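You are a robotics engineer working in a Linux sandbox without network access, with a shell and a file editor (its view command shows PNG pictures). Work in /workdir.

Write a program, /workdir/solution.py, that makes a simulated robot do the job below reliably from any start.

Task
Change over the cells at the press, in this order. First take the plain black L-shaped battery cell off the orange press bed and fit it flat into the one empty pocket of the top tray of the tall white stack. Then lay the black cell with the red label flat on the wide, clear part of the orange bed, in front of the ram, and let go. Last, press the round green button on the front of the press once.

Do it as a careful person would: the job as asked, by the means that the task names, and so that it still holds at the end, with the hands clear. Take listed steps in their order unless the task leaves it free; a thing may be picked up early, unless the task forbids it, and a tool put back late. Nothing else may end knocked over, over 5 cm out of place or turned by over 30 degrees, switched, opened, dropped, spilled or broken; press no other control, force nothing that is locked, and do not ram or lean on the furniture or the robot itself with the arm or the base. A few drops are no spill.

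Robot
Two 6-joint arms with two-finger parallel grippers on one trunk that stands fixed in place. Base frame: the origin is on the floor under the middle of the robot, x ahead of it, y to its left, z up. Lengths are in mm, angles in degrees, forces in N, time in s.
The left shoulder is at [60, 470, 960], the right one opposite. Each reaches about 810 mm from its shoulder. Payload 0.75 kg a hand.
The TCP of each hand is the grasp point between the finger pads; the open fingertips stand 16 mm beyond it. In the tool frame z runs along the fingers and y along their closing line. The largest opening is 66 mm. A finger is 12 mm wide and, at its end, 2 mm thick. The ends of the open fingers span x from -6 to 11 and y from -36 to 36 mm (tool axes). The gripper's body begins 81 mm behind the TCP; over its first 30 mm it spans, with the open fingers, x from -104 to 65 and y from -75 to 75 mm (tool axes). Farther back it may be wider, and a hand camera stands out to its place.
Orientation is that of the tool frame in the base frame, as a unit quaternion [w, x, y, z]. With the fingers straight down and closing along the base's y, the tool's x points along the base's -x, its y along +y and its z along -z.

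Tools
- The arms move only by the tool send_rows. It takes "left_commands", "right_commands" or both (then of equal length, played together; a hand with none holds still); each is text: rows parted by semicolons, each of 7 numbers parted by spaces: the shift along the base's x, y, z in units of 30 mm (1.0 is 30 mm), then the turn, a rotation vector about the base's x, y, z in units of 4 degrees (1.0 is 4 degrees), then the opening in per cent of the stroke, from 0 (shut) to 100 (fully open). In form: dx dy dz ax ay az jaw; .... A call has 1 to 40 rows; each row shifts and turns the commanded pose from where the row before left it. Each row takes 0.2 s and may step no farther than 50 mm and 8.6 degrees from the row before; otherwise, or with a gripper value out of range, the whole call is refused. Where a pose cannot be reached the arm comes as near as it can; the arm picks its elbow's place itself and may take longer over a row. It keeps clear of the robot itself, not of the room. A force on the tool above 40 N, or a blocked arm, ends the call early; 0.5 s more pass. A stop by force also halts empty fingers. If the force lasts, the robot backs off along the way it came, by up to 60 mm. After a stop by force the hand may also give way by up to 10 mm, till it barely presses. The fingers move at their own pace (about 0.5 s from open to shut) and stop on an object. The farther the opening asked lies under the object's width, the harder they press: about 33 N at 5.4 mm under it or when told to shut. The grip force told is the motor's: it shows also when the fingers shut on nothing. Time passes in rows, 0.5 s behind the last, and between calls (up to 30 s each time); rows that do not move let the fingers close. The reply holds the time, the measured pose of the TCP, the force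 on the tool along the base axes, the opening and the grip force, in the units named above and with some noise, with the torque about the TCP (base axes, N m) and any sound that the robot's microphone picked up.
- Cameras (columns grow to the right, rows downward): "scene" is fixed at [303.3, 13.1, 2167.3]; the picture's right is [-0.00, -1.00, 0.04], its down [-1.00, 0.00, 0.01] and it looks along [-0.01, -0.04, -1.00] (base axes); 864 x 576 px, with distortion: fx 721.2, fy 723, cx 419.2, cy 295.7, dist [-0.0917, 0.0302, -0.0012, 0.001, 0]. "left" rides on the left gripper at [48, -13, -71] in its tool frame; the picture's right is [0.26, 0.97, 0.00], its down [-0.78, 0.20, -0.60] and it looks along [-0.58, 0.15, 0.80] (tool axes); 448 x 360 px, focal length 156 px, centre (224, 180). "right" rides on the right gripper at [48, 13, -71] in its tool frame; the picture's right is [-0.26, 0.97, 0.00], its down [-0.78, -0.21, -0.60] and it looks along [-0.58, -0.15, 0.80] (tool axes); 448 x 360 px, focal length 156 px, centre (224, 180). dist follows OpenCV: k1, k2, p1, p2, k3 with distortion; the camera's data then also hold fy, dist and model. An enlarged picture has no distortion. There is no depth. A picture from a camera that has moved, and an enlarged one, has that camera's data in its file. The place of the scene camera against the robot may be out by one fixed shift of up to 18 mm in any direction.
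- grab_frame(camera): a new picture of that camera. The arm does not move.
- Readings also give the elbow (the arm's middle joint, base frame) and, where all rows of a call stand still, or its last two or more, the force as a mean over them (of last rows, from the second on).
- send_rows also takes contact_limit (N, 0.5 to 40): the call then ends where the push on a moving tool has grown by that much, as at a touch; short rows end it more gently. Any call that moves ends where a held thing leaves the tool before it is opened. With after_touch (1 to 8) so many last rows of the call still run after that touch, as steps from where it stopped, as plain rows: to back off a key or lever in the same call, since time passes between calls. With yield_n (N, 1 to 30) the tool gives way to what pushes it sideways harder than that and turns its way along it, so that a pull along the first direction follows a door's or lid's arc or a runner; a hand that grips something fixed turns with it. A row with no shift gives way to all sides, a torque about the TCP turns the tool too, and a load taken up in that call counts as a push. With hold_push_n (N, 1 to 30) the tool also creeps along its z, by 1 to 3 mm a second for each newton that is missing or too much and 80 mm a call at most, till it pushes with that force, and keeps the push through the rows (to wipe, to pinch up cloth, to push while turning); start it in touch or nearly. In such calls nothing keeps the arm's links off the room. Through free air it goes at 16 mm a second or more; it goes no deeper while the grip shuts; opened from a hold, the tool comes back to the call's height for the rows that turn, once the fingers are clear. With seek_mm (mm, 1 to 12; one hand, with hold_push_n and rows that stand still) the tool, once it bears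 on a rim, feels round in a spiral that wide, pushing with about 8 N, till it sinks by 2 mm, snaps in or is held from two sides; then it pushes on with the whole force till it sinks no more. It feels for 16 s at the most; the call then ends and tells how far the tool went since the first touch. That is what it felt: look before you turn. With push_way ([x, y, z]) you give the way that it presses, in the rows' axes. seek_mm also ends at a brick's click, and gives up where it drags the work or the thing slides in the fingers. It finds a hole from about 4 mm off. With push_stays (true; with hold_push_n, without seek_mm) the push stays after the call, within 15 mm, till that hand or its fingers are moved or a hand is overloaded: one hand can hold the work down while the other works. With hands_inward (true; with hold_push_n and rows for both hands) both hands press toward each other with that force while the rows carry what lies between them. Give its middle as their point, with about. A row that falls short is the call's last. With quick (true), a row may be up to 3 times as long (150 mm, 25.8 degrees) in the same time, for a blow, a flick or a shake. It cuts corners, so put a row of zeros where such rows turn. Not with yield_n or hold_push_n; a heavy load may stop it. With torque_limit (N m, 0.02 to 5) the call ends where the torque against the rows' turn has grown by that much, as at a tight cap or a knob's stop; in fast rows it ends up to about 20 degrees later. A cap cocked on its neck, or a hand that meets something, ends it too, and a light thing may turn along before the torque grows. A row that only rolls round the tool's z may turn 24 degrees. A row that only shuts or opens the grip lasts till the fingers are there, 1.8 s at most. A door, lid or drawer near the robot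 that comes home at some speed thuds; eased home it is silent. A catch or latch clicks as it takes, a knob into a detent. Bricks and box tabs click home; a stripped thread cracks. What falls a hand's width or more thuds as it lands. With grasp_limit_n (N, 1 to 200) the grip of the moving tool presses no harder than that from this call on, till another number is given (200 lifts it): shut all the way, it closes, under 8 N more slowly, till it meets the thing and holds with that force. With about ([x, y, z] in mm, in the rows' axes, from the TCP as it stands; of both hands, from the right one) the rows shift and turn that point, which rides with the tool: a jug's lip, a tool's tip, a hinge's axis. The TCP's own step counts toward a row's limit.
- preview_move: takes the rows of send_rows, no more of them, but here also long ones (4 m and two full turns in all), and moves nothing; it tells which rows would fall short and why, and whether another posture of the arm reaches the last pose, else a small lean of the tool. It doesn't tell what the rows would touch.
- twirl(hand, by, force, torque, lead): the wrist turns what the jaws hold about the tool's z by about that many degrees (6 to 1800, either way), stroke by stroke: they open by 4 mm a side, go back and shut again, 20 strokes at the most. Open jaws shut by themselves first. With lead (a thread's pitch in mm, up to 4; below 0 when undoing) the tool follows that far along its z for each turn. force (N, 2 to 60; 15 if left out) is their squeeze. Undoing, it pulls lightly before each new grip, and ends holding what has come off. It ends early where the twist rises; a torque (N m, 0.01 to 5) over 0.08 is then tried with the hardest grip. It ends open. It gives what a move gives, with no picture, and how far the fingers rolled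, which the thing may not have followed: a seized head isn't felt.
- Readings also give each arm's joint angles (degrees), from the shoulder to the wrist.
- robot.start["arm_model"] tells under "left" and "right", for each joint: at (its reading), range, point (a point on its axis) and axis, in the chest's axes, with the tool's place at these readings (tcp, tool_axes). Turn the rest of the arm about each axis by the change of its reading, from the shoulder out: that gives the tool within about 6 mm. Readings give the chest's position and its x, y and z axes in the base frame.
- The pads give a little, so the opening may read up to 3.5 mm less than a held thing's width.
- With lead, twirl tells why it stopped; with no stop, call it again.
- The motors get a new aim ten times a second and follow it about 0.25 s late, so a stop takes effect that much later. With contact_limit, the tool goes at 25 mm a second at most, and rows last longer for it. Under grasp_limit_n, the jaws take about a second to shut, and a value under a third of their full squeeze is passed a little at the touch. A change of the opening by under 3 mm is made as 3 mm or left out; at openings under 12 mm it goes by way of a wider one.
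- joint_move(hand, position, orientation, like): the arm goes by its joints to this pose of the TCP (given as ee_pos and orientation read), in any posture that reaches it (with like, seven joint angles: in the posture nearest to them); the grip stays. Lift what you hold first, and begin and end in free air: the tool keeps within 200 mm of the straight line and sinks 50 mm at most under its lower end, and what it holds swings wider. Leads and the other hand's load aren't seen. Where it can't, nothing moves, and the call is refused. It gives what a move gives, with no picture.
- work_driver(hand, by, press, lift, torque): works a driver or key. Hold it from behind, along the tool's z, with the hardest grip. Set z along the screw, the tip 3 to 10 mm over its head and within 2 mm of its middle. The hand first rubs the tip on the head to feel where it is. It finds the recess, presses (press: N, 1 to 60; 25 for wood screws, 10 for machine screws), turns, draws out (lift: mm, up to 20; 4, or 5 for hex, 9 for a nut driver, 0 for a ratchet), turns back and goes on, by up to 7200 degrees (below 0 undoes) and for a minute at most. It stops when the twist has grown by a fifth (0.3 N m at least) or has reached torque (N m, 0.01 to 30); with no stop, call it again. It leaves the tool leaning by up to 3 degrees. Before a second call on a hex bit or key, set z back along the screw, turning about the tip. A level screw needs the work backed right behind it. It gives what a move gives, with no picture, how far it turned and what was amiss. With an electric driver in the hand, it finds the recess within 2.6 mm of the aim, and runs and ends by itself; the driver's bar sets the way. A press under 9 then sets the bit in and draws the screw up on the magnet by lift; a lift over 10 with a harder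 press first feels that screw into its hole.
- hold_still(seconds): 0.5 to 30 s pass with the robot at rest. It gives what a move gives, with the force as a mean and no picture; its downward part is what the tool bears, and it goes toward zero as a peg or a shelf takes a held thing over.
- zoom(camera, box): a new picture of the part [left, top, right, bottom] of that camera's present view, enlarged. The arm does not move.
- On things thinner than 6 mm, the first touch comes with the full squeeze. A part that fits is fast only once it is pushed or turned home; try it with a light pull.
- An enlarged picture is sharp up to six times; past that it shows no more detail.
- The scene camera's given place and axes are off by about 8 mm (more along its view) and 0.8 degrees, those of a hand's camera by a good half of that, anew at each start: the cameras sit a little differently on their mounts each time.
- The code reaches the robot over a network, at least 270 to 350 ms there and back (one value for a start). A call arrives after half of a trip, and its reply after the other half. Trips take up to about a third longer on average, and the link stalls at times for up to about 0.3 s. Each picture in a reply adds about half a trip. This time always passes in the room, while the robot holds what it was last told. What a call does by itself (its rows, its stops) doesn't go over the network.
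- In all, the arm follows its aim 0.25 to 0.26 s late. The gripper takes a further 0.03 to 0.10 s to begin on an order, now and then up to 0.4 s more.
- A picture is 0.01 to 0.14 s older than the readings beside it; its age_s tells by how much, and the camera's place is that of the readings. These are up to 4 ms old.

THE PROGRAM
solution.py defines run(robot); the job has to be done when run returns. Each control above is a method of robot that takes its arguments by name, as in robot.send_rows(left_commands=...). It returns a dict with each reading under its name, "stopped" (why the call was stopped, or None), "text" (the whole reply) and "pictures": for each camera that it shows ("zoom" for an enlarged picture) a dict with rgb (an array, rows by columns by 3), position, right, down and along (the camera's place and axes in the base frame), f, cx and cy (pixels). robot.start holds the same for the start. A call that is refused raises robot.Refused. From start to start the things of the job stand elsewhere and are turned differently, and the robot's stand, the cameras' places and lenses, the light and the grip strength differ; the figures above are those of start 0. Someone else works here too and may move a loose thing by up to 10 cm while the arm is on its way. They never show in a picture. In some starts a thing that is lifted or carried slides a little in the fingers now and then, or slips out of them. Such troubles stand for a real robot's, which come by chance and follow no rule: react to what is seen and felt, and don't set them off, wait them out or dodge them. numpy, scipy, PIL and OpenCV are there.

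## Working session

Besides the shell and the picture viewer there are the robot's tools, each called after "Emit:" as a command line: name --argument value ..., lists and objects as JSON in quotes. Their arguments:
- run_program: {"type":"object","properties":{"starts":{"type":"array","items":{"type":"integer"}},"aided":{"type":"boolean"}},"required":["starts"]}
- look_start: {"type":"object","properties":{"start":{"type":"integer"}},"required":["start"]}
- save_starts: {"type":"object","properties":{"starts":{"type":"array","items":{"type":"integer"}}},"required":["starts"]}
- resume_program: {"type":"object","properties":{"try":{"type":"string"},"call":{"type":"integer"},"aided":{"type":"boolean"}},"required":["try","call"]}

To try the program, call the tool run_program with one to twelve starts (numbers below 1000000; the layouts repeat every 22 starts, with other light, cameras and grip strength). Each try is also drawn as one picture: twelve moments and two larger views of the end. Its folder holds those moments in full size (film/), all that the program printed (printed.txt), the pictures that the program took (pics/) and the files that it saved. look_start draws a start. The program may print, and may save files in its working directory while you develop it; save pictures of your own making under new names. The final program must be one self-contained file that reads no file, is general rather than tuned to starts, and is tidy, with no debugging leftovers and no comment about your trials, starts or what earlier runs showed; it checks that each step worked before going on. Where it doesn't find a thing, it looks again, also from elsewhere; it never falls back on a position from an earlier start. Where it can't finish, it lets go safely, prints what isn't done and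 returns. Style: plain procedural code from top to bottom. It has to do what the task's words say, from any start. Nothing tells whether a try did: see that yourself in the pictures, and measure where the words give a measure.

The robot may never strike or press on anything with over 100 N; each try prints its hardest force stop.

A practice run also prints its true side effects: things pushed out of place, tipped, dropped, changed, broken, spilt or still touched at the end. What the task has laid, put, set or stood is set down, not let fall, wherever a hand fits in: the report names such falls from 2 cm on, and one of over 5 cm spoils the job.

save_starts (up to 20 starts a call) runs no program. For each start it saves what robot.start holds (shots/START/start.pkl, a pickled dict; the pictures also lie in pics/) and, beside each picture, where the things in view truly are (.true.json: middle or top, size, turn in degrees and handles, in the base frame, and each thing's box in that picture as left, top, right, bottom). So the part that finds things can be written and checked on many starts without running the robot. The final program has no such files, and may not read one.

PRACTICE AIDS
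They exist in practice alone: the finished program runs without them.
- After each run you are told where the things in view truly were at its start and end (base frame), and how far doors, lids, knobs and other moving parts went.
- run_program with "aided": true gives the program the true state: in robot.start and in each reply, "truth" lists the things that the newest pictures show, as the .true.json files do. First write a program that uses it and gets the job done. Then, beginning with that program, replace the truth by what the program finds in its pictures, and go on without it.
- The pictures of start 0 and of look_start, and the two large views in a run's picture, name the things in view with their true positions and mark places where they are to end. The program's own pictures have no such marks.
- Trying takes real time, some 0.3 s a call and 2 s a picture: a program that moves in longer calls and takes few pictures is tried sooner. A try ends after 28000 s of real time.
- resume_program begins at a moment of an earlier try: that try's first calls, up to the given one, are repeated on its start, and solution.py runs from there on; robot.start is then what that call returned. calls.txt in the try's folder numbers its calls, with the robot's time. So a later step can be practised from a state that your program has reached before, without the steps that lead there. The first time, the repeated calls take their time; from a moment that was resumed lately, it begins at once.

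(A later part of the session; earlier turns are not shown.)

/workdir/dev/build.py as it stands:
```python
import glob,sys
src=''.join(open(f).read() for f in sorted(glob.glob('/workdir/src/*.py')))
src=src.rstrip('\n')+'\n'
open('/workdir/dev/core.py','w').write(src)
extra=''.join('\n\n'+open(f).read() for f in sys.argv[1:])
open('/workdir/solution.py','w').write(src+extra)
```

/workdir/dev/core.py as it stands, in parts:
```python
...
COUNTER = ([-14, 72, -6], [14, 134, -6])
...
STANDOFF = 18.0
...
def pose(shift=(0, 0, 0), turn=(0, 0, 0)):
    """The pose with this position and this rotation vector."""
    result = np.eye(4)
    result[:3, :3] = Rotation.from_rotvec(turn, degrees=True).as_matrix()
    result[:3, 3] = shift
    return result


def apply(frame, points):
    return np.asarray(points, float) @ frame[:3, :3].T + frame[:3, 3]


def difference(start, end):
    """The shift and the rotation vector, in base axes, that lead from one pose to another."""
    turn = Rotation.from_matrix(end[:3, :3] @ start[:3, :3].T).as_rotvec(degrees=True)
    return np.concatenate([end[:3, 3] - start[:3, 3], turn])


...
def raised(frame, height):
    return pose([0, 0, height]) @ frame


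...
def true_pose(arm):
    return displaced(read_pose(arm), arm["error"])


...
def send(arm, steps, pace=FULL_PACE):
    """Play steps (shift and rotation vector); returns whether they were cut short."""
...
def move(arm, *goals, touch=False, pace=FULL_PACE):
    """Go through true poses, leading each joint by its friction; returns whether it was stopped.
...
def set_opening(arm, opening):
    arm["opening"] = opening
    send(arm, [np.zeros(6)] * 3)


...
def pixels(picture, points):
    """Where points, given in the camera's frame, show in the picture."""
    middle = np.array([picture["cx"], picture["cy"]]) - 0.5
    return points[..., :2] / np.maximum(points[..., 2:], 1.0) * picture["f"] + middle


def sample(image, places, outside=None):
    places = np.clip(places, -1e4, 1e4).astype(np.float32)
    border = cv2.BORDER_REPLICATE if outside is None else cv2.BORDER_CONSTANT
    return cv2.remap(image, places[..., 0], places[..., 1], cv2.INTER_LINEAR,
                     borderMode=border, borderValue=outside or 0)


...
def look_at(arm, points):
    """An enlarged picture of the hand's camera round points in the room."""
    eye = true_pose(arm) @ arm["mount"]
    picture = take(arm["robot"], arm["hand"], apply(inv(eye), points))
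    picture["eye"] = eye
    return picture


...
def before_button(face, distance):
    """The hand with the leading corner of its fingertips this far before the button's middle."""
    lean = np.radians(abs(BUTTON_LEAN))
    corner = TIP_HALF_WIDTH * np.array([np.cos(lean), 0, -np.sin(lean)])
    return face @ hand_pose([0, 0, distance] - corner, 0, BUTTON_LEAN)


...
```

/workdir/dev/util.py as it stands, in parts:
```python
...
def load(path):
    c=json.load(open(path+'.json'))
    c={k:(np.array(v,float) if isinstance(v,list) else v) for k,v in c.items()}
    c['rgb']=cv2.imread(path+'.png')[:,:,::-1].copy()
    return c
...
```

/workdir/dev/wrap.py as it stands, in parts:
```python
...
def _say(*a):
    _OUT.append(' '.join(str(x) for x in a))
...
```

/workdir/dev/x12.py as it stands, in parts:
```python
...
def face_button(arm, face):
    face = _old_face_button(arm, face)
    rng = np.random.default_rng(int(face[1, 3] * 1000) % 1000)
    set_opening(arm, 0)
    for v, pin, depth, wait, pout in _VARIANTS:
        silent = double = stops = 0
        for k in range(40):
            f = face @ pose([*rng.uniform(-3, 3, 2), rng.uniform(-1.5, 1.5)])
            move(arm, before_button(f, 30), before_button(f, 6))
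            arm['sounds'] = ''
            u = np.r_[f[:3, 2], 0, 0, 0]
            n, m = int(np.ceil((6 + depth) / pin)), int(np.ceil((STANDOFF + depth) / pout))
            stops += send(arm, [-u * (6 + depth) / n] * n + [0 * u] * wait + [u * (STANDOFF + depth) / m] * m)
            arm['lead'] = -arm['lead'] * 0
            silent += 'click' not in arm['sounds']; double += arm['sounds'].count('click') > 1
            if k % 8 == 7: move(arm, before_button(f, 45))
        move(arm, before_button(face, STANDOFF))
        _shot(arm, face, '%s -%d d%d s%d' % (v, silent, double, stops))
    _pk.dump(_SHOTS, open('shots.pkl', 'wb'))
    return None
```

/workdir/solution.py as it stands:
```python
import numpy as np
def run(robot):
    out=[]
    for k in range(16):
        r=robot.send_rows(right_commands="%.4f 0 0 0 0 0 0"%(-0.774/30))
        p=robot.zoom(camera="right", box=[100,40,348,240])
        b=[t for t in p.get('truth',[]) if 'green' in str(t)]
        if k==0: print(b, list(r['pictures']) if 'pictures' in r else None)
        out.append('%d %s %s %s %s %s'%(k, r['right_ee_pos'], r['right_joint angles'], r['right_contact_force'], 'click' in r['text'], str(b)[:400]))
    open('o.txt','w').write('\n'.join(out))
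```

View /workdir/v/a.png

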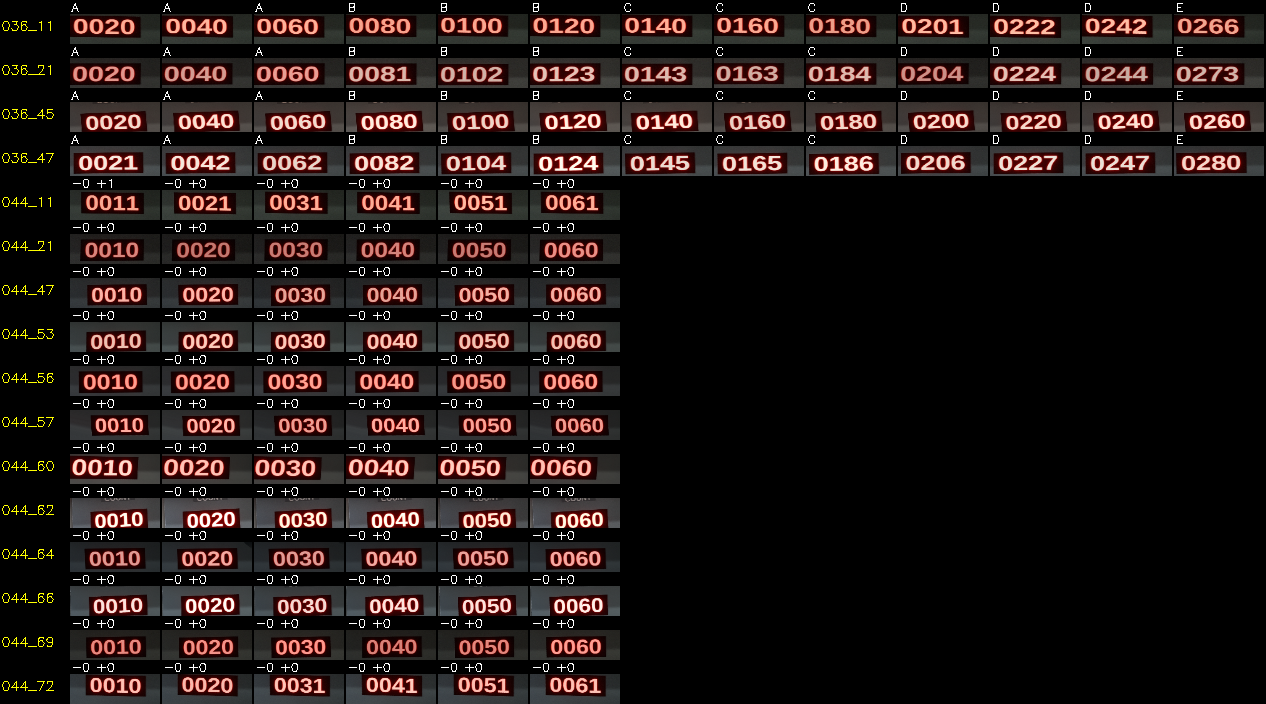

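```bash
cd /workdir; cat > dev/x17.py <<'E'
_SHOTS = []
def _shot(arm, f, tag):
    low, high = COUNTER
    x, y = np.meshgrid(np.arange(low[0], high[0], 0.5), np.arange(low[1], high[1] + 10, 0.5), indexing="ij")
    points = apply(f, np.dstack([x, y, 0 * x + low[2]]))
    picture = look_at(arm, points.reshape(-1, 3))
    _SHOTS.append((tag, sample(picture["rgb"], pixels(picture, apply(inv(picture["eye"]), points)))[::-1, ::-1].copy()))
_VARIANTS = [('E', 4, 7, 1, 40), ('F', 6, 7, 0, 40), ('G', 4, 8, 0, 40), ('H', 6, 5.5, 1, 40), ('I', 3, 5, 1, 40), ('J', 5, 6, 0, 49)]
def transfer(*a): return True
def push_button(arm, face, depth):
    rng = np.random.default_rng(int(face[1, 3] * 1000) % 1000)
    set_opening(arm, 0)
    for v, rows, depth, wait, out in _VARIANTS:
        silent = double = stops = 0
        for k in range(40):
            f = face @ pose([*rng.uniform(-3, 3, 2), rng.uniform(-1.5, 1.5)])
            goals = [before_button(f, 38), before_button(f, STANDOFF)]
            if k % 2: goals.insert(1, before_button(f @ pose([*rng.uniform(-3, 3, 2), 0]), STANDOFF + rng.uniform(-3, 3)))
            if k % 3 == 0: goals.insert(0, raised(before_button(f, 38), 30))
            move(arm, *goals)
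            move(arm, before_button(f, 6))
            arm['sounds'] = ''
            poke = difference(true_pose(arm), before_button(f, -depth)) * [1, 1, 1, 0, 0, 0]
            stops += send(arm, [poke / rows] * rows + [np.zeros(6)] * wait + [np.r_[out * f[:3, 2], 0, 0, 0], np.zeros(6)], 49.5)
            arm['lead'] = np.zeros(6)
            _say('TAP', v, poke[:3], arm['sounds'], difference(before_button(f, 0), true_pose(arm))[:3])
            silent += 'click' not in arm['sounds']; double += arm['sounds'].count('click') > 1
        move(arm, before_button(face, STANDOFF))
        _shot(arm, face, '%s -%d d%d s%d' % (v, silent, double, stops))
    _pk.dump(_SHOTS, open('shots.pkl', 'wb'))
    return True
E
python3 dev/build.py dev/wrap.py dev/x17.py
cat > dev/shots.py <<'E'
import glob,pickle,cv2,numpy as np,sys
rows=[]
for f in sorted(sum([glob.glob('runs/%s*/shots.pkl'%a) for a in sys.argv[1:]],[])):
    s=pickle.load(open(f,'rb'))
    ims=[]
    for t,im in s:
        im=cv2.resize(im,(120,36)); c=np.zeros((52,122,3),np.uint8); c[16:,:120]=im
        cv2.putText(c,t,(1,12),0,0.42,(255,255,255),1); ims.append(c)
    l=np.zeros((52,80,3),np.uint8); cv2.putText(l,f.split('/')[1].replace('start',''),(1,34),0,0.45,(255,255,0),1)
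    rows.append(np.hstack([l]+ims))
w=max(r.shape[1] for r in rows)
cv2.imwrite('v/a.png',np.vstack([np.pad(r,((0,0),(0,w-r.shape[1]),(0,0))) for r in rows])[...,::-1])
E
```

```text
(no output)
```

Emit:
run_program --starts '[119,93,47,21,11]' --aided true

```text
start 119: the program ran to its end; ended at 1714 s after 754 calls; force stops 0; side effects: none; picture: runs/078_start119/film.png
truly, at the start (base frame, mm): battery cell middle [447.0, 58.0, 877.0], turned -135.0 degrees; top tray middle right pocket top [429.0, 251.0, 860.0], turned -89.0 degrees; red-flagged battery cell middle [390.0, -290.0, 762.0], turned -90.0 degrees; orange press bed top [425.0, 48.0, 875.0], turned -90.0 degrees; green press button middle [368.0, -60.0, 836.0], slid to -0.0 (shut 0.0, open 3.0); cell tabs middle [368.0, 219.0, 863.0], turned to 12.7 degrees (shut 0.0, open 20.0); battery cell middle [330.0, 249.0, 862.0], turned -89.0 degrees; cell tabs middle [451.0, 10.0, 878.0], turned to 18.0 degrees (shut 0.0, open 20.0); press ram middle [529.0, 0.0, 931.0], slid to 0.0 (shut 0.0, open 10.0); press power switch middle [348.0, -70.0, 789.0], turned to 22.0 degrees (shut -22.0, open 22.0); cell tray middle [426.0, 313.0, 861.0], turned -89.0 degrees; cell tabs middle [364.0, 343.0, 863.0], turned to 17.4 degrees (shut 0.0, open 20.0); cell tray middle [426.0, 313.0, 852.0], turned -89.0 degrees; cell tray middle [426.0, 313.0, 842.0], turned -89.0 degrees; battery cell middle [528.0, 253.0, 862.0], turned -89.0 degrees; battery cell middle [327.0, 372.0, 862.0], turned -89.0 degrees
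truly, at the end (base frame, mm): battery cell middle [447.0, 58.0, 877.0], turned -135.0 degrees; top tray middle right pocket top [429.0, 251.0, 860.0], turned -89.0 degrees; red-flagged battery cell middle [390.0, -290.0, 762.0], turned -90.0 degrees; orange press bed top [425.0, 48.0, 875.0], turned -90.0 degrees; green press button middle [368.0, -60.0, 836.0], slid to -0.0 (shut 0.0, open 3.0); battery cell middle [327.0, 372.0, 862.0], turned -89.0 degrees; battery cell middle [426.0, 375.0, 862.0], turned -88.0 degrees; cell tabs middle [364.0, 343.0, 863.0], turned to 17.4 degrees (shut 0.0, open 20.0); cell tabs middle [463.0, 345.0, 863.0], turned to 17.4 degrees (shut 0.0, open 20.0); cell tray middle [426.0, 313.0, 861.0], turned -89.0 degrees; battery cell middle [525.0, 377.0, 862.0], turned -89.0 degrees; cell tray middle [426.0, 313.0, 852.0], turned -89.0 degrees; digital caliper middle [393.0, -390.0, 763.0], turned -167.0 degrees; cell tray middle [426.0, 313.0, 842.0], turned -89.0 degrees; cell tray middle [426.0, 313.0, 833.0], turned -89.0 degrees; cell tray middle [426.0, 313.0, 823.0], turned -89.0 degrees
truly, parts that move: green press button slides from 0 (shut) to 3 (open) mm: -0 at the start, -0 to -0 on the way, -0 at the end; cell tabs turns from 0 (shut) to 20 (open) degrees: 12.7 at the start, 12.7 to 12.7 on the way, 12.7 at the end; cell tabs turns from 0 (shut) to 20 (open) degrees: 18 at the start, 18 to 18 on the way, 18 at the end; press ram slides from 0 (shut) to 10 (open) mm: 0 at the start, 0 to 10 on the way, 0 at the end; press power switch turns from -22 (shut) to 22 (open) degrees: 22 at the start, 22 to 22 on the way, 22 at the end; cell tabs turns from 0 (shut) to 20 (open) degrees: 17.4 at the start, 17.4 to 17.4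 on the way, 17.4 at the end; cell tabs turns from 0 (shut) to 20 (open) degrees: 17.4 at the start, 17.4 to 17.4 on the way, 17.4 at the end; cell tabs turns from 0 (shut) to 20 (open) degrees: -0 at the start, -0 to -0 on the way, -0 at the end
Done.

start 93: the program ran to its end; ended at 1747 s after 754 calls; force stops 0; side effects: none; picture: runs/078_start93/film.png
truly, at the start (base frame, mm): battery cell middle [431.0, 56.0, 877.0], turned -85.0 degrees; top tray middle right pocket top [429.0, 251.0, 860.0], turned -89.0 degrees; red-flagged battery cell middle [391.0, -263.0, 762.0], turned -179.0 degrees; orange press bed top [425.0, 48.0, 875.0], turned -90.0 degrees; green press button middle [368.0, -60.0, 836.0], slid to -0.0 (shut 0.0, open 3.0); cell tabs middle [368.0, 219.0, 863.0], turned to 12.7 degrees (shut 0.0, open 20.0); battery cell middle [330.0, 249.0, 862.0], turned -89.0 degrees; press power switch middle [348.0, -70.0, 789.0], turned to 22.0 degrees (shut -22.0, open 22.0); press ram middle [529.0, 0.0, 931.0], slid to 0.0 (shut 0.0, open 10.0); cell tabs middle [471.0, 29.0, 878.0], turned to 18.0 degrees (shut 0.0, open 20.0); cell tabs middle [364.0, 343.0, 863.0], turned to 17.4 degrees (shut 0.0, open 20.0); cell tray middle [426.0, 313.0, 861.0], turned -89.0 degrees; cell tray middle [426.0, 313.0, 852.0], turned -89.0 degrees; battery cell middle [327.0, 372.0, 862.0], turned -89.0 degrees; cell tray middle [426.0, 313.0, 842.0], turned -89.0 degrees; battery cell middle [528.0, 253.0, 862.0], turned -89.0 degrees
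truly, at the end (base frame, mm): battery cell middle [431.0, 56.0, 877.0], turned -85.0 degrees; top tray middle right pocket top [429.0, 251.0, 860.0], turned -89.0 degrees; red-flagged battery cell middle [391.0, -263.0, 762.0], turned -179.0 degrees; orange press bed top [425.0, 48.0, 875.0], turned -90.0 degrees; green press button middle [368.0, -60.0, 836.0], slid to -0.0 (shut 0.0, open 3.0); battery cell middle [327.0, 372.0, 862.0], turned -89.0 degrees; battery cell middle [426.0, 375.0, 862.0], turned -88.0 degrees; cell tabs middle [364.0, 343.0, 863.0], turned to 17.4 degrees (shut 0.0, open 20.0); cell tabs middle [463.0, 345.0, 863.0], turned to 17.4 degrees (shut 0.0, open 20.0); battery cell middle [525.0, 377.0, 862.0], turned -89.0 degrees; cell tray middle [426.0, 313.0, 861.0], turned -89.0 degrees; cell tray middle [426.0, 313.0, 852.0], turned -89.0 degrees; cell tray middle [426.0, 313.0, 842.0], turned -89.0 degrees; cell tray middle [426.0, 313.0, 833.0], turned -89.0 degrees; cell tray middle [426.0, 313.0, 823.0], turned -89.0 degrees; digital caliper middle [393.0, -390.0, 763.0], turned -167.0 degrees
truly, parts that move: green press button slides from 0 (shut) to 3 (open) mm: -0 at the start, -0 to -0 on the way, -0 at the end; cell tabs turns from 0 (shut) to 20 (open) degrees: 12.7 at the start, 12.7 to 12.7 on the way, 12.7 at the end; press power switch turns from -22 (shut) to 22 (open) degrees: 22 at the start, 22 to 22 on the way, 22 at the end; press ram slides from 0 (shut) to 10 (open) mm: 0 at the start, 0 to 10 on the way, 0 at the end; cell tabs turns from 0 (shut) to 20 (open) degrees: 18 at the start, 18 to 18 on the way, 18 at the end; cell tabs turns from 0 (shut) to 20 (open) degrees: 17.4 at the start, 17.4 to 17.4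 on the way, 17.4 at the end; cell tabs turns from 0 (shut) to 20 (open) degrees: 17.4 at the start, 17.4 to 17.4 on the way, 17.4 at the end; cell tabs turns from 0 (shut) to 20 (open) degrees: -0 at the start, -0 to -0 on the way, -0 at the end
Done.

start 47: the program ran to its end; ended at 1747 s after 758 calls; force stops 0; side effects: none; picture: runs/078_start47/film.png
truly, at the start (base frame, mm): battery cell middle [422.0, 44.0, 877.0], turned -15.0 degrees; top tray middle right pocket top [429.0, 251.0, 860.0], turned -89.0 degrees; red-flagged battery cell middle [390.0, -290.0, 762.0], turned -90.0 degrees; orange press bed top [425.0, 48.0, 875.0], turned -90.0 degrees; green press button middle [368.0, -60.0, 836.0], slid to -0.0 (shut 0.0, open 3.0); battery cell middle [330.0, 249.0, 862.0], turned -89.0 degrees; cell tabs middle [368.0, 219.0, 863.0], turned to 12.7 degrees (shut 0.0, open 20.0); press ram middle [529.0, 0.0, 931.0], slid to 0.0 (shut 0.0, open 10.0); press power switch middle [348.0, -70.0, 789.0], turned to 22.0 degrees (shut -22.0, open 22.0); cell tabs middle [461.0, 72.0, 878.0], turned to 18.0 degrees (shut 0.0, open 20.0); cell tabs middle [427.0, -321.0, 762.0], turned to -0.0 degrees (shut 0.0, open 20.0); caliper thumb wheel middle [439.0, -384.0, 766.0], turned to 38.2 degrees (shut 0.0, open 360.0); digital caliper middle [393.0, -390.0, 763.0], turned -167.0 degrees; cell tabs middle [364.0, 343.0, 863.0], turned to 17.4 degrees (shut 0.0, open 20.0); caliper slider middle [483.0, -386.0, 769.0], slid to 4.0 (shut 0.0, open 190.0); cell tray middle [426.0, 313.0, 861.0], turned -89.0 degrees
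truly, at the end (base frame, mm): battery cell middle [422.0, 44.0, 877.0], turned -15.0 degrees; top tray middle right pocket top [429.0, 251.0, 860.0], turned -89.0 degrees; red-flagged battery cell middle [390.0, -290.0, 762.0], turned -90.0 degrees; orange press bed top [425.0, 48.0, 875.0], turned -90.0 degrees; green press button middle [368.0, -60.0, 836.0], slid to -0.0 (shut 0.0, open 3.0); battery cell middle [327.0, 372.0, 862.0], turned -89.0 degrees; battery cell middle [426.0, 375.0, 862.0], turned -88.0 degrees; cell tabs middle [364.0, 343.0, 863.0], turned to 17.4 degrees (shut 0.0, open 20.0); cell tabs middle [463.0, 345.0, 863.0], turned to 17.4 degrees (shut 0.0, open 20.0); battery cell middle [525.0, 377.0, 862.0], turned -89.0 degrees; cell tray middle [426.0, 313.0, 861.0], turned -89.0 degrees; cell tray middle [426.0, 313.0, 852.0], turned -89.0 degrees; cell tray middle [426.0, 313.0, 842.0], turned -89.0 degrees; digital caliper middle [393.0, -390.0, 763.0], turned -167.0 degrees; cell tray middle [426.0, 313.0, 833.0], turned -89.0 degrees; cell tray middle [426.0, 313.0, 823.0], turned -89.0 degrees
truly, parts that move: green press button slides from 0 (shut) to 3 (open) mm: -0 at the start, -0 to -0 on the way, -0 at the end; cell tabs turns from 0 (shut) to 20 (open) degrees: 12.7 at the start, 12.7 to 12.7 on the way, 12.7 at the end; press ram slides from 0 (shut) to 10 (open) mm: 0 at the start, 0 to 10 on the way, 0 at the end; press power switch turns from -22 (shut) to 22 (open) degrees: 22 at the start, 22 to 22 on the way, 22 at the end; cell tabs turns from 0 (shut) to 20 (open) degrees: 18 at the start, 18 to 18 on the way, 18 at the end; cell tabs turns from 0 (shut) to 20 (open) degrees: -0 at the start, -0 to -0 on the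 way, -0 at the end; caliper thumb wheel turns from 0 (shut) to 360 (open) degrees: 38.2 at the start, 38.2 to 38.2 on the way, 38.2 at the end; cell tabs turns from 0 (shut) to 20 (open) degrees: 17.4 at the start, 17.4 to 17.4 on the way, 17.4 at the end
Done.

start 21: the program ran to its end; ended at 1751 s after 754 calls; force stops 0; side effects: none; picture: runs/078_start21/film.png
truly, at the start (base frame, mm): battery cell middle [431.0, 41.0, 877.0], turned -159.0 degrees; top tray middle right pocket top [429.0, 251.0, 860.0], turned -89.0 degrees; red-flagged battery cell middle [390.0, -290.0, 762.0], turned -90.0 degrees; orange press bed top [425.0, 48.0, 875.0], turned -90.0 degrees; green press button middle [368.0, -60.0, 836.0], slid to -0.0 (shut 0.0, open 3.0); battery cell middle [330.0, 249.0, 862.0], turned -89.0 degrees; cell tabs middle [368.0, 219.0, 863.0], turned to 12.7 degrees (shut 0.0, open 20.0); cell tabs middle [416.0, -5.0, 878.0], turned to 18.0 degrees (shut 0.0, open 20.0); press power switch middle [348.0, -70.0, 789.0], turned to 22.0 degrees (shut -22.0, open 22.0); press ram middle [529.0, 0.0, 931.0], slid to 0.0 (shut 0.0, open 10.0); cell tabs middle [364.0, 343.0, 863.0], turned to 17.4 degrees (shut 0.0, open 20.0); battery cell middle [327.0, 373.0, 862.0], turned -88.0 degrees; cell tray middle [426.0, 313.0, 861.0], turned -89.0 degrees; cell tray middle [426.0, 313.0, 852.0], turned -89.0 degrees; cell tray middle [426.0, 313.0, 842.0], turned -89.0 degrees; cell tray middle [426.0, 313.0, 833.0], turned -89.0 degrees
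truly, at the end (base frame, mm): battery cell middle [431.0, 41.0, 877.0], turned -159.0 degrees; top tray middle right pocket top [429.0, 251.0, 860.0], turned -89.0 degrees; red-flagged battery cell middle [390.0, -290.0, 762.0], turned -90.0 degrees; orange press bed top [425.0, 48.0, 875.0], turned -90.0 degrees; green press button middle [368.0, -60.0, 836.0], slid to -0.0 (shut 0.0, open 3.0); battery cell middle [327.0, 373.0, 862.0], turned -88.0 degrees; battery cell middle [425.0, 375.0, 862.0], turned -88.0 degrees; cell tabs middle [364.0, 343.0, 863.0], turned to 17.4 degrees (shut 0.0, open 20.0); cell tabs middle [463.0, 345.0, 863.0], turned to 17.4 degrees (shut 0.0, open 20.0); cell tray middle [426.0, 313.0, 861.0], turned -89.0 degrees; battery cell middle [524.0, 377.0, 862.0], turned -89.0 degrees; digital caliper middle [393.0, -389.0, 763.0], turned -167.0 degrees; cell tray middle [426.0, 313.0, 852.0], turned -89.0 degrees; cell tray middle [426.0, 313.0, 842.0], turned -89.0 degrees; caliper thumb wheel middle [439.0, -384.0, 766.0], turned to 38.2 degrees (shut 0.0, open 360.0); cell tray middle [426.0, 313.0, 833.0], turned -89.0 degrees
truly, parts that move: green press button slides from 0 (shut) to 3 (open) mm: -0 at the start, -0 to -0 on the way, -0 at the end; cell tabs turns from 0 (shut) to 20 (open) degrees: 12.7 at the start, 12.7 to 12.7 on the way, 12.7 at the end; cell tabs turns from 0 (shut) to 20 (open) degrees: 18 at the start, 18 to 18 on the way, 18 at the end; press power switch turns from -22 (shut) to 22 (open) degrees: 22 at the start, 22 to 22 on the way, 22 at the end; press ram slides from 0 (shut) to 10 (open) mm: 0 at the start, 0 to 10 on the way, 0 at the end; cell tabs turns from 0 (shut) to 20 (open) degrees: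 17.4 at the start, 17.4 to 17.4 on the way, 17.4 at the end; cell tabs turns from 0 (shut) to 20 (open) degrees: 17.4 at the start, 17.4 to 17.4 on the way, 17.4 at the end; caliper thumb wheel turns from 0 (shut) to 360 (open) degrees: 38.2 at the start, 38.2 to 38.2 on the way, 38.2 at the end
Done.

start 11: the program ran to its end; ended at 1768 s after 755 calls; force stops 0; side effects: none; picture: runs/078_start11/film.png
truly, at the start (base frame, mm): battery cell middle [415.0, 53.0, 877.0], turned -115.0 degrees; red-flagged battery cell middle [390.0, -290.0, 762.0], turned -90.0 degrees; orange press bed top [425.0, 48.0, 875.0], turned -90.0 degrees; green press button middle [368.0, -60.0, 836.0], slid to -0.0 (shut 0.0, open 3.0); cell tabs middle [436.0, 9.0, 878.0], turned to 18.0 degrees (shut 0.0, open 20.0); cell tabs middle [368.0, 219.0, 863.0], turned to 12.7 degrees (shut 0.0, open 20.0); battery cell middle [330.0, 249.0, 862.0], turned -89.0 degrees; press ram middle [529.0, 0.0, 931.0], slid to 0.0 (shut 0.0, open 10.0); press power switch middle [348.0, -70.0, 789.0], turned to 22.0 degrees (shut -22.0, open 22.0); battery cell middle [528.0, 253.0, 862.0], turned -89.0 degrees; cell tray middle [426.0, 313.0, 861.0], turned -89.0 degrees; cell tray middle [426.0, 313.0, 852.0], turned -89.0 degrees; cell tabs middle [364.0, 343.0, 863.0], turned to 17.4 degrees (shut 0.0, open 20.0); cell tray middle [426.0, 313.0, 842.0], turned -89.0 degrees; cell tray middle [426.0, 313.0, 833.0], turned -89.0 degrees; cell tray middle [426.0, 313.0, 823.0], turned -89.0 degrees
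truly, at the end (base frame, mm): battery cell middle [415.0, 53.0, 877.0], turned -115.0 degrees; top tray middle right pocket top [429.0, 251.0, 860.0], turned -89.0 degrees; red-flagged battery cell middle [390.0, -290.0, 762.0], turned -90.0 degrees; orange press bed top [425.0, 48.0, 875.0], turned -90.0 degrees; green press button middle [368.0, -60.0, 836.0], slid to -0.0 (shut 0.0, open 3.0); battery cell middle [327.0, 372.0, 862.0], turned -89.0 degrees; battery cell middle [426.0, 375.0, 862.0], turned -88.0 degrees; cell tabs middle [364.0, 343.0, 863.0], turned to 17.4 degrees (shut 0.0, open 20.0); cell tabs middle [463.0, 345.0, 863.0], turned to 17.4 degrees (shut 0.0, open 20.0); battery cell middle [525.0, 377.0, 862.0], turned -89.0 degrees; cell tray middle [426.0, 313.0, 861.0], turned -89.0 degrees; cell tray middle [426.0, 313.0, 852.0], turned -89.0 degrees; cell tray middle [426.0, 313.0, 842.0], turned -89.0 degrees; cell tray middle [426.0, 313.0, 833.0], turned -89.0 degrees; cell tray middle [426.0, 313.0, 823.0], turned -89.0 degrees; cell tabs middle [562.0, 347.0, 863.0], turned to 17.4 degrees (shut 0.0, open 20.0)
truly, parts that move: green press button slides from 0 (shut) to 3 (open) mm: -0 at the start, -0 to -0 on the way, -0 at the end; cell tabs turns from 0 (shut) to 20 (open) degrees: 18 at the start, 18 to 18 on the way, 18 at the end; cell tabs turns from 0 (shut) to 20 (open) degrees: 12.7 at the start, 12.7 to 12.7 on the way, 12.7 at the end; press ram slides from 0 (shut) to 10 (open) mm: 0 at the start, 0 to 7.9 on the way, 0 at the end; press power switch turns from -22 (shut) to 22 (open) degrees: 22 at the start, 22 to 22 on the way, 22 at the end; cell tabs turns from 0 (shut) to 20 (open) degrees: 17.4 at the start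, 17.4 to 17.4 on the way, 17.4 at the end; cell tabs turns from 0 (shut) to 20 (open) degrees: 17.4 at the start, 17.4 to 17.4 on the way, 17.4 at the end; cell tabs turns from 0 (shut) to 20 (open) degrees: 17.4 at the start, 17.4 to 17.4 on the way, 17.4 at the end
Done.
```

```bash
cd /workdir; python3 dev/shots.py 078; grep TAP runs/078_start119/trace.txt | sed -n '1,4p;41,43p;201,203p'
```

```text
TAP E [13.1 0. 0.7] heard: click [-29.4 2.2 -5. ]
TAP E [12.5 2.4 1.3] heard: click click [-28.8 2.5 -5.1]
TAP E [11.8 -3.1 -4.5] heard: click [-29.4 2.6 3.2]
TAP E [13.8 2.8 2.2] heard: click [-29.7 0.7 -6.7]
TAP F [12. 0.1 0.7] heard: click [-30.9 2.2 -5.6]
TAP F [12.9 -0.8 -1.5] heard: click [-30.6 0.8 -5.5]
TAP F [13.4 -0.5 -0.1] heard: click [-29.9 2. -2.8]
TAP J [11.3 0.9 0.5] heard: click [-38. 2.6 -7.3]
TAP J [11.1 -1.8 -3.9] heard: click [-38.7 4.9 2.5]
TAP J [11.3 -0.8 -4.8] [-39.7 -0.1 -5. ]
```

View /workdir/v/a.png

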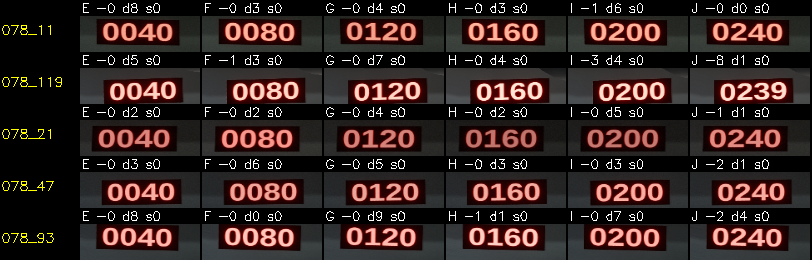

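```bash
cd /workdir; python3 - <<'E'
s=open('dev/x17.py').read()
s=s.replace("_VARIANTS = [('E', 4, 7, 1, 40), ('F', 6, 7, 0, 40), ('G', 4, 8, 0, 40), ('H', 6, 5.5, 1, 40), ('I', 3, 5, 1, 40), ('J', 5, 6, 0, 49)]",
"_VARIANTS = [('K', 1.2, 6, 0, 48), ('L', 0.8, 5.5, 0, 48), ('M', 1.6, 6, 0, 48), ('P', 1.2, 6, 8, 48), ('Q', 1.2, 6, 0, 6)]")
s=s.replace("for v, rows, depth, wait, out in _VARIANTS:","for v, pace, depth, wait, out in _VARIANTS:")
s=s.replace("""            move(arm, before_button(f, 6))
""","""            move(arm, before_button(f, 6), pace=3)
""")
s=s.replace("""            poke = difference(true_pose(arm), before_button(f, -depth)) * [1, 1, 1, 0, 0, 0]
            stops += send(arm, [poke / rows] * rows + [np.zeros(6)] * wait + [np.r_[out * f[:3, 2], 0, 0, 0], np.zeros(6)], 49.5)
""","""            u = np.r_[f[:3, 2], 0, 0, 0]
            poke = u * (difference(true_pose(arm), before_button(f, -depth)) @ u)
            rows = int(round(norm(poke) / pace))
            stops += send(arm, [poke / rows] * rows + [np.zeros(6)] * wait + [out * u] * (1 if out > 10 else 5) + [np.zeros(6)], 49.5)
""")
s=s.replace("for k in range(40):","for k in range(20 if v == 'Q' else 50):")
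open('dev/x18.py','w').write(s)
E
python3 dev/build.py dev/wrap.py dev/x18.py
```

```text
(no output)
```

Emit:
run_program --starts '[119,93,47,21,11]' --aided true

```text
start 119: the program ran to its end; ended at 2073 s after 692 calls; force stops 0; side effects: none; picture: runs/079_start119/film.png
truly, at the start (base frame, mm): battery cell middle [447.0, 58.0, 877.0], turned -135.0 degrees; top tray middle right pocket top [429.0, 251.0, 860.0], turned -89.0 degrees; red-flagged battery cell middle [390.0, -290.0, 762.0], turned -90.0 degrees; orange press bed top [425.0, 48.0, 875.0], turned -90.0 degrees; green press button middle [368.0, -60.0, 836.0], slid to -0.0 (shut 0.0, open 3.0); cell tabs middle [368.0, 219.0, 863.0], turned to 12.7 degrees (shut 0.0, open 20.0); battery cell middle [330.0, 249.0, 862.0], turned -89.0 degrees; cell tabs middle [451.0, 10.0, 878.0], turned to 18.0 degrees (shut 0.0, open 20.0); press ram middle [529.0, 0.0, 931.0], slid to 0.0 (shut 0.0, open 10.0); press power switch middle [348.0, -70.0, 789.0], turned to 22.0 degrees (shut -22.0, open 22.0); cell tray middle [426.0, 313.0, 861.0], turned -89.0 degrees; cell tabs middle [364.0, 343.0, 863.0], turned to 17.4 degrees (shut 0.0, open 20.0); cell tray middle [426.0, 313.0, 852.0], turned -89.0 degrees; cell tray middle [426.0, 313.0, 842.0], turned -89.0 degrees; battery cell middle [528.0, 253.0, 862.0], turned -89.0 degrees; battery cell middle [327.0, 372.0, 862.0], turned -89.0 degrees
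truly, at the end (base frame, mm): battery cell middle [417.0, 52.0, 877.0], turned -132.0 degrees; top tray middle right pocket top [429.0, 251.0, 860.0], turned -89.0 degrees; red-flagged battery cell middle [390.0, -290.0, 762.0], turned -90.0 degrees; orange press bed top [425.0, 48.0, 875.0], turned -90.0 degrees; green press button middle [368.0, -60.0, 836.0], slid to -0.0 (shut 0.0, open 3.0); battery cell middle [327.0, 372.0, 862.0], turned -89.0 degrees; battery cell middle [426.0, 375.0, 862.0], turned -88.0 degrees; cell tabs middle [364.0, 343.0, 863.0], turned to 17.4 degrees (shut 0.0, open 20.0); cell tabs middle [463.0, 345.0, 863.0], turned to 17.4 degrees (shut 0.0, open 20.0); cell tray middle [426.0, 313.0, 861.0], turned -89.0 degrees; battery cell middle [525.0, 377.0, 862.0], turned -89.0 degrees; cell tray middle [426.0, 313.0, 852.0], turned -89.0 degrees; digital caliper middle [393.0, -390.0, 763.0], turned -167.0 degrees; cell tray middle [426.0, 313.0, 842.0], turned -89.0 degrees; cell tray middle [426.0, 313.0, 833.0], turned -89.0 degrees; cell tray middle [426.0, 313.0, 823.0], turned -89.0 degrees
truly, parts that move: green press button slides from 0 (shut) to 3 (open) mm: -0 at the start, -0 to -0 on the way, -0 at the end; cell tabs turns from 0 (shut) to 20 (open) degrees: 12.7 at the start, 12.7 to 12.7 on the way, 12.7 at the end; cell tabs turns from 0 (shut) to 20 (open) degrees: 18 at the start, 18 to 18 on the way, 18 at the end; press ram slides from 0 (shut) to 10 (open) mm: 0 at the start, 0 to 10 on the way, 0 at the end; press power switch turns from -22 (shut) to 22 (open) degrees: 22 at the start, 22 to 22 on the way, 22 at the end; cell tabs turns from 0 (shut) to 20 (open) degrees: 17.4 at the start, 17.4 to 17.4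 on the way, 17.4 at the end; cell tabs turns from 0 (shut) to 20 (open) degrees: 17.4 at the start, 17.4 to 17.4 on the way, 17.4 at the end; cell tabs turns from 0 (shut) to 20 (open) degrees: -0 at the start, -0 to -0 on the way, -0 at the end
Done.

start 93: the program ran to its end; ended at 2090 s after 692 calls; force stops 0; side effects: none; picture: runs/079_start93/film.png
truly, at the start (base frame, mm): battery cell middle [431.0, 56.0, 877.0], turned -85.0 degrees; top tray middle right pocket top [429.0, 251.0, 860.0], turned -89.0 degrees; red-flagged battery cell middle [391.0, -263.0, 762.0], turned -179.0 degrees; orange press bed top [425.0, 48.0, 875.0], turned -90.0 degrees; green press button middle [368.0, -60.0, 836.0], slid to -0.0 (shut 0.0, open 3.0); cell tabs middle [368.0, 219.0, 863.0], turned to 12.7 degrees (shut 0.0, open 20.0); battery cell middle [330.0, 249.0, 862.0], turned -89.0 degrees; press power switch middle [348.0, -70.0, 789.0], turned to 22.0 degrees (shut -22.0, open 22.0); press ram middle [529.0, 0.0, 931.0], slid to 0.0 (shut 0.0, open 10.0); cell tabs middle [471.0, 29.0, 878.0], turned to 18.0 degrees (shut 0.0, open 20.0); cell tabs middle [364.0, 343.0, 863.0], turned to 17.4 degrees (shut 0.0, open 20.0); cell tray middle [426.0, 313.0, 861.0], turned -89.0 degrees; cell tray middle [426.0, 313.0, 852.0], turned -89.0 degrees; battery cell middle [327.0, 372.0, 862.0], turned -89.0 degrees; cell tray middle [426.0, 313.0, 842.0], turned -89.0 degrees; battery cell middle [528.0, 253.0, 862.0], turned -89.0 degrees
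truly, at the end (base frame, mm): battery cell middle [431.0, 56.0, 877.0], turned -85.0 degrees; top tray middle right pocket top [429.0, 251.0, 860.0], turned -89.0 degrees; red-flagged battery cell middle [391.0, -263.0, 762.0], turned -179.0 degrees; orange press bed top [425.0, 48.0, 875.0], turned -90.0 degrees; green press button middle [368.0, -60.0, 836.0], slid to -0.0 (shut 0.0, open 3.0); battery cell middle [327.0, 372.0, 862.0], turned -89.0 degrees; battery cell middle [426.0, 375.0, 862.0], turned -88.0 degrees; cell tabs middle [364.0, 343.0, 863.0], turned to 17.4 degrees (shut 0.0, open 20.0); cell tabs middle [463.0, 345.0, 863.0], turned to 17.4 degrees (shut 0.0, open 20.0); battery cell middle [525.0, 377.0, 862.0], turned -89.0 degrees; cell tray middle [426.0, 313.0, 861.0], turned -89.0 degrees; cell tray middle [426.0, 313.0, 852.0], turned -89.0 degrees; cell tray middle [426.0, 313.0, 842.0], turned -89.0 degrees; cell tray middle [426.0, 313.0, 833.0], turned -89.0 degrees; cell tray middle [426.0, 313.0, 823.0], turned -89.0 degrees; digital caliper middle [393.0, -390.0, 763.0], turned -167.0 degrees
truly, parts that move: green press button slides from 0 (shut) to 3 (open) mm: -0 at the start, -0 to -0 on the way, -0 at the end; cell tabs turns from 0 (shut) to 20 (open) degrees: 12.7 at the start, 12.7 to 12.7 on the way, 12.7 at the end; press power switch turns from -22 (shut) to 22 (open) degrees: 22 at the start, 22 to 22 on the way, 22 at the end; press ram slides from 0 (shut) to 10 (open) mm: 0 at the start, 0 to 10 on the way, 0 at the end; cell tabs turns from 0 (shut) to 20 (open) degrees: 18 at the start, 18 to 18 on the way, 18 at the end; cell tabs turns from 0 (shut) to 20 (open) degrees: 17.4 at the start, 17.4 to 17.4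 on the way, 17.4 at the end; cell tabs turns from 0 (shut) to 20 (open) degrees: 17.4 at the start, 17.4 to 17.4 on the way, 17.4 at the end; cell tabs turns from 0 (shut) to 20 (open) degrees: -0 at the start, -0 to -0 on the way, -0 at the end
Done.

start 47: the program ran to its end; ended at 2088 s after 692 calls; force stops 0; side effects: none; picture: runs/079_start47/film.png
truly, at the start (base frame, mm): battery cell middle [422.0, 44.0, 877.0], turned -15.0 degrees; top tray middle right pocket top [429.0, 251.0, 860.0], turned -89.0 degrees; red-flagged battery cell middle [390.0, -290.0, 762.0], turned -90.0 degrees; orange press bed top [425.0, 48.0, 875.0], turned -90.0 degrees; green press button middle [368.0, -60.0, 836.0], slid to -0.0 (shut 0.0, open 3.0); battery cell middle [330.0, 249.0, 862.0], turned -89.0 degrees; cell tabs middle [368.0, 219.0, 863.0], turned to 12.7 degrees (shut 0.0, open 20.0); press ram middle [529.0, 0.0, 931.0], slid to 0.0 (shut 0.0, open 10.0); press power switch middle [348.0, -70.0, 789.0], turned to 22.0 degrees (shut -22.0, open 22.0); cell tabs middle [461.0, 72.0, 878.0], turned to 18.0 degrees (shut 0.0, open 20.0); cell tabs middle [427.0, -321.0, 762.0], turned to -0.0 degrees (shut 0.0, open 20.0); caliper thumb wheel middle [439.0, -384.0, 766.0], turned to 38.2 degrees (shut 0.0, open 360.0); digital caliper middle [393.0, -390.0, 763.0], turned -167.0 degrees; cell tabs middle [364.0, 343.0, 863.0], turned to 17.4 degrees (shut 0.0, open 20.0); caliper slider middle [483.0, -386.0, 769.0], slid to 4.0 (shut 0.0, open 190.0); cell tray middle [426.0, 313.0, 861.0], turned -89.0 degrees
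truly, at the end (base frame, mm): battery cell middle [422.0, 44.0, 877.0], turned -15.0 degrees; top tray middle right pocket top [429.0, 251.0, 860.0], turned -89.0 degrees; red-flagged battery cell middle [390.0, -290.0, 762.0], turned -90.0 degrees; orange press bed top [425.0, 48.0, 875.0], turned -90.0 degrees; green press button middle [368.0, -60.0, 836.0], slid to -0.0 (shut 0.0, open 3.0); battery cell middle [327.0, 372.0, 862.0], turned -89.0 degrees; battery cell middle [426.0, 375.0, 862.0], turned -88.0 degrees; cell tabs middle [364.0, 343.0, 863.0], turned to 17.4 degrees (shut 0.0, open 20.0); cell tabs middle [463.0, 345.0, 863.0], turned to 17.4 degrees (shut 0.0, open 20.0); battery cell middle [525.0, 377.0, 862.0], turned -89.0 degrees; cell tray middle [426.0, 313.0, 861.0], turned -89.0 degrees; cell tray middle [426.0, 313.0, 852.0], turned -89.0 degrees; cell tray middle [426.0, 313.0, 842.0], turned -89.0 degrees; digital caliper middle [393.0, -390.0, 763.0], turned -167.0 degrees; cell tray middle [426.0, 313.0, 833.0], turned -89.0 degrees; cell tray middle [426.0, 313.0, 823.0], turned -89.0 degrees
truly, parts that move: green press button slides from 0 (shut) to 3 (open) mm: -0 at the start, -0 to -0 on the way, -0 at the end; cell tabs turns from 0 (shut) to 20 (open) degrees: 12.7 at the start, 12.7 to 12.7 on the way, 12.7 at the end; press ram slides from 0 (shut) to 10 (open) mm: 0 at the start, 0 to 10 on the way, 0 at the end; press power switch turns from -22 (shut) to 22 (open) degrees: 22 at the start, 22 to 22 on the way, 22 at the end; cell tabs turns from 0 (shut) to 20 (open) degrees: 18 at the start, 18 to 18 on the way, 18 at the end; cell tabs turns from 0 (shut) to 20 (open) degrees: -0 at the start, -0 to -0 on the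 way, -0 at the end; caliper thumb wheel turns from 0 (shut) to 360 (open) degrees: 38.2 at the start, 38.2 to 38.2 on the way, 38.2 at the end; cell tabs turns from 0 (shut) to 20 (open) degrees: 17.4 at the start, 17.4 to 17.4 on the way, 17.4 at the end
Done.

start 21: the program ran to its end; ended at 2112 s after 692 calls; force stops 0; side effects: none; picture: runs/079_start21/film.png
truly, at the start (base frame, mm): battery cell middle [431.0, 41.0, 877.0], turned -159.0 degrees; top tray middle right pocket top [429.0, 251.0, 860.0], turned -89.0 degrees; red-flagged battery cell middle [390.0, -290.0, 762.0], turned -90.0 degrees; orange press bed top [425.0, 48.0, 875.0], turned -90.0 degrees; green press button middle [368.0, -60.0, 836.0], slid to -0.0 (shut 0.0, open 3.0); battery cell middle [330.0, 249.0, 862.0], turned -89.0 degrees; cell tabs middle [368.0, 219.0, 863.0], turned to 12.7 degrees (shut 0.0, open 20.0); cell tabs middle [416.0, -5.0, 878.0], turned to 18.0 degrees (shut 0.0, open 20.0); press power switch middle [348.0, -70.0, 789.0], turned to 22.0 degrees (shut -22.0, open 22.0); press ram middle [529.0, 0.0, 931.0], slid to 0.0 (shut 0.0, open 10.0); cell tabs middle [364.0, 343.0, 863.0], turned to 17.4 degrees (shut 0.0, open 20.0); battery cell middle [327.0, 373.0, 862.0], turned -88.0 degrees; cell tray middle [426.0, 313.0, 861.0], turned -89.0 degrees; cell tray middle [426.0, 313.0, 852.0], turned -89.0 degrees; cell tray middle [426.0, 313.0, 842.0], turned -89.0 degrees; cell tray middle [426.0, 313.0, 833.0], turned -89.0 degrees
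truly, at the end (base frame, mm): battery cell middle [426.0, 71.0, 877.0], turned -156.0 degrees; top tray middle right pocket top [429.0, 251.0, 860.0], turned -89.0 degrees; red-flagged battery cell middle [390.0, -290.0, 762.0], turned -90.0 degrees; orange press bed top [425.0, 48.0, 875.0], turned -90.0 degrees; green press button middle [368.0, -60.0, 836.0], slid to -0.0 (shut 0.0, open 3.0); battery cell middle [327.0, 373.0, 862.0], turned -88.0 degrees; battery cell middle [425.0, 375.0, 862.0], turned -88.0 degrees; cell tabs middle [364.0, 343.0, 863.0], turned to 17.4 degrees (shut 0.0, open 20.0); cell tabs middle [463.0, 345.0, 863.0], turned to 17.4 degrees (shut 0.0, open 20.0); cell tray middle [426.0, 313.0, 861.0], turned -89.0 degrees; battery cell middle [524.0, 377.0, 862.0], turned -89.0 degrees; digital caliper middle [393.0, -389.0, 763.0], turned -167.0 degrees; cell tray middle [426.0, 313.0, 852.0], turned -89.0 degrees; cell tray middle [426.0, 313.0, 842.0], turned -89.0 degrees; caliper thumb wheel middle [439.0, -384.0, 766.0], turned to 38.2 degrees (shut 0.0, open 360.0); cell tray middle [426.0, 313.0, 833.0], turned -89.0 degrees
truly, parts that move: green press button slides from 0 (shut) to 3 (open) mm: -0 at the start, -0 to -0 on the way, -0 at the end; cell tabs turns from 0 (shut) to 20 (open) degrees: 12.7 at the start, 12.7 to 12.7 on the way, 12.7 at the end; cell tabs turns from 0 (shut) to 20 (open) degrees: 18 at the start, 18 to 18 on the way, 18 at the end; press power switch turns from -22 (shut) to 22 (open) degrees: 22 at the start, 22 to 22 on the way, 22 at the end; press ram slides from 0 (shut) to 10 (open) mm: 0 at the start, 0 to 3.9 on the way, 0 at the end; cell tabs turns from 0 (shut) to 20 (open) degrees: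 17.4 at the start, 17.4 to 17.4 on the way, 17.4 at the end; cell tabs turns from 0 (shut) to 20 (open) degrees: 17.4 at the start, 17.4 to 17.4 on the way, 17.4 at the end; caliper thumb wheel turns from 0 (shut) to 360 (open) degrees: 38.2 at the start, 38.2 to 38.2 on the way, 38.2 at the end
Done.

start 11: the program ran to its end; ended at 2121 s after 695 calls; force stops 0; side effects: none; picture: runs/079_start11/film.png
truly, at the start (base frame, mm): battery cell middle [415.0, 53.0, 877.0], turned -115.0 degrees; red-flagged battery cell middle [390.0, -290.0, 762.0], turned -90.0 degrees; orange press bed top [425.0, 48.0, 875.0], turned -90.0 degrees; green press button middle [368.0, -60.0, 836.0], slid to -0.0 (shut 0.0, open 3.0); cell tabs middle [436.0, 9.0, 878.0], turned to 18.0 degrees (shut 0.0, open 20.0); cell tabs middle [368.0, 219.0, 863.0], turned to 12.7 degrees (shut 0.0, open 20.0); battery cell middle [330.0, 249.0, 862.0], turned -89.0 degrees; press ram middle [529.0, 0.0, 931.0], slid to 0.0 (shut 0.0, open 10.0); press power switch middle [348.0, -70.0, 789.0], turned to 22.0 degrees (shut -22.0, open 22.0); battery cell middle [528.0, 253.0, 862.0], turned -89.0 degrees; cell tray middle [426.0, 313.0, 861.0], turned -89.0 degrees; cell tray middle [426.0, 313.0, 852.0], turned -89.0 degrees; cell tabs middle [364.0, 343.0, 863.0], turned to 17.4 degrees (shut 0.0, open 20.0); cell tray middle [426.0, 313.0, 842.0], turned -89.0 degrees; cell tray middle [426.0, 313.0, 833.0], turned -89.0 degrees; cell tray middle [426.0, 313.0, 823.0], turned -89.0 degrees
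truly, at the end (base frame, mm): battery cell middle [415.0, 53.0, 877.0], turned -115.0 degrees; top tray middle right pocket top [429.0, 251.0, 860.0], turned -89.0 degrees; red-flagged battery cell middle [390.0, -290.0, 762.0], turned -90.0 degrees; orange press bed top [425.0, 48.0, 875.0], turned -90.0 degrees; green press button middle [368.0, -60.0, 836.0], slid to -0.0 (shut 0.0, open 3.0); battery cell middle [327.0, 372.0, 862.0], turned -89.0 degrees; battery cell middle [426.0, 375.0, 862.0], turned -88.0 degrees; cell tabs middle [364.0, 343.0, 863.0], turned to 17.4 degrees (shut 0.0, open 20.0); cell tabs middle [463.0, 345.0, 863.0], turned to 17.4 degrees (shut 0.0, open 20.0); battery cell middle [525.0, 377.0, 862.0], turned -89.0 degrees; cell tray middle [426.0, 313.0, 861.0], turned -89.0 degrees; cell tray middle [426.0, 313.0, 852.0], turned -89.0 degrees; cell tray middle [426.0, 313.0, 842.0], turned -89.0 degrees; cell tray middle [426.0, 313.0, 833.0], turned -89.0 degrees; cell tray middle [426.0, 313.0, 823.0], turned -89.0 degrees; cell tabs middle [562.0, 347.0, 863.0], turned to 17.4 degrees (shut 0.0, open 20.0)
truly, parts that move: green press button slides from 0 (shut) to 3 (open) mm: -0 at the start, -0 to -0 on the way, -0 at the end; cell tabs turns from 0 (shut) to 20 (open) degrees: 18 at the start, 18 to 18 on the way, 18 at the end; cell tabs turns from 0 (shut) to 20 (open) degrees: 12.7 at the start, 12.7 to 12.7 on the way, 12.7 at the end; press ram slides from 0 (shut) to 10 (open) mm: 0 at the start, 0 to 10 on the way, 0 at the end; press power switch turns from -22 (shut) to 22 (open) degrees: 22 at the start, 22 to 22 on the way, 22 at the end; cell tabs turns from 0 (shut) to 20 (open) degrees: 17.4 at the start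, 17.4 to 17.4 on the way, 17.4 at the end; cell tabs turns from 0 (shut) to 20 (open) degrees: 17.4 at the start, 17.4 to 17.4 on the way, 17.4 at the end; cell tabs turns from 0 (shut) to 20 (open) degrees: 17.4 at the start, 17.4 to 17.4 on the way, 17.4 at the end
Done.
```

```bash
cd /workdir; python3 dev/shots.py 079; grep TAP runs/079_start119/trace.txt | sed -n '1,4p;51,53p'
```

```text
TAP K [11.8 -0. -0. ] heard: click [-38.9 3.1 -6.8]
TAP K [11.6 -0. -0. ] heard: click [-38.8 8.2 10.1]
TAP K [11.8 -0. -0. ] heard: click [-39.5 1.2 -8.3]
TAP K [12.1 -0. -0. ] heard: click [-40.6 0.4 -6.6]
TAP L [10.8 -0. -0. ] heard: click [-39.6 0.6 -8.4]
TAP L [10.1 -0. -0. ] heard: click [-39.8 1.4 -6.6]
TAP L [11. -0. -0.] heard: click [-39.7 3.4 -4.2]
```

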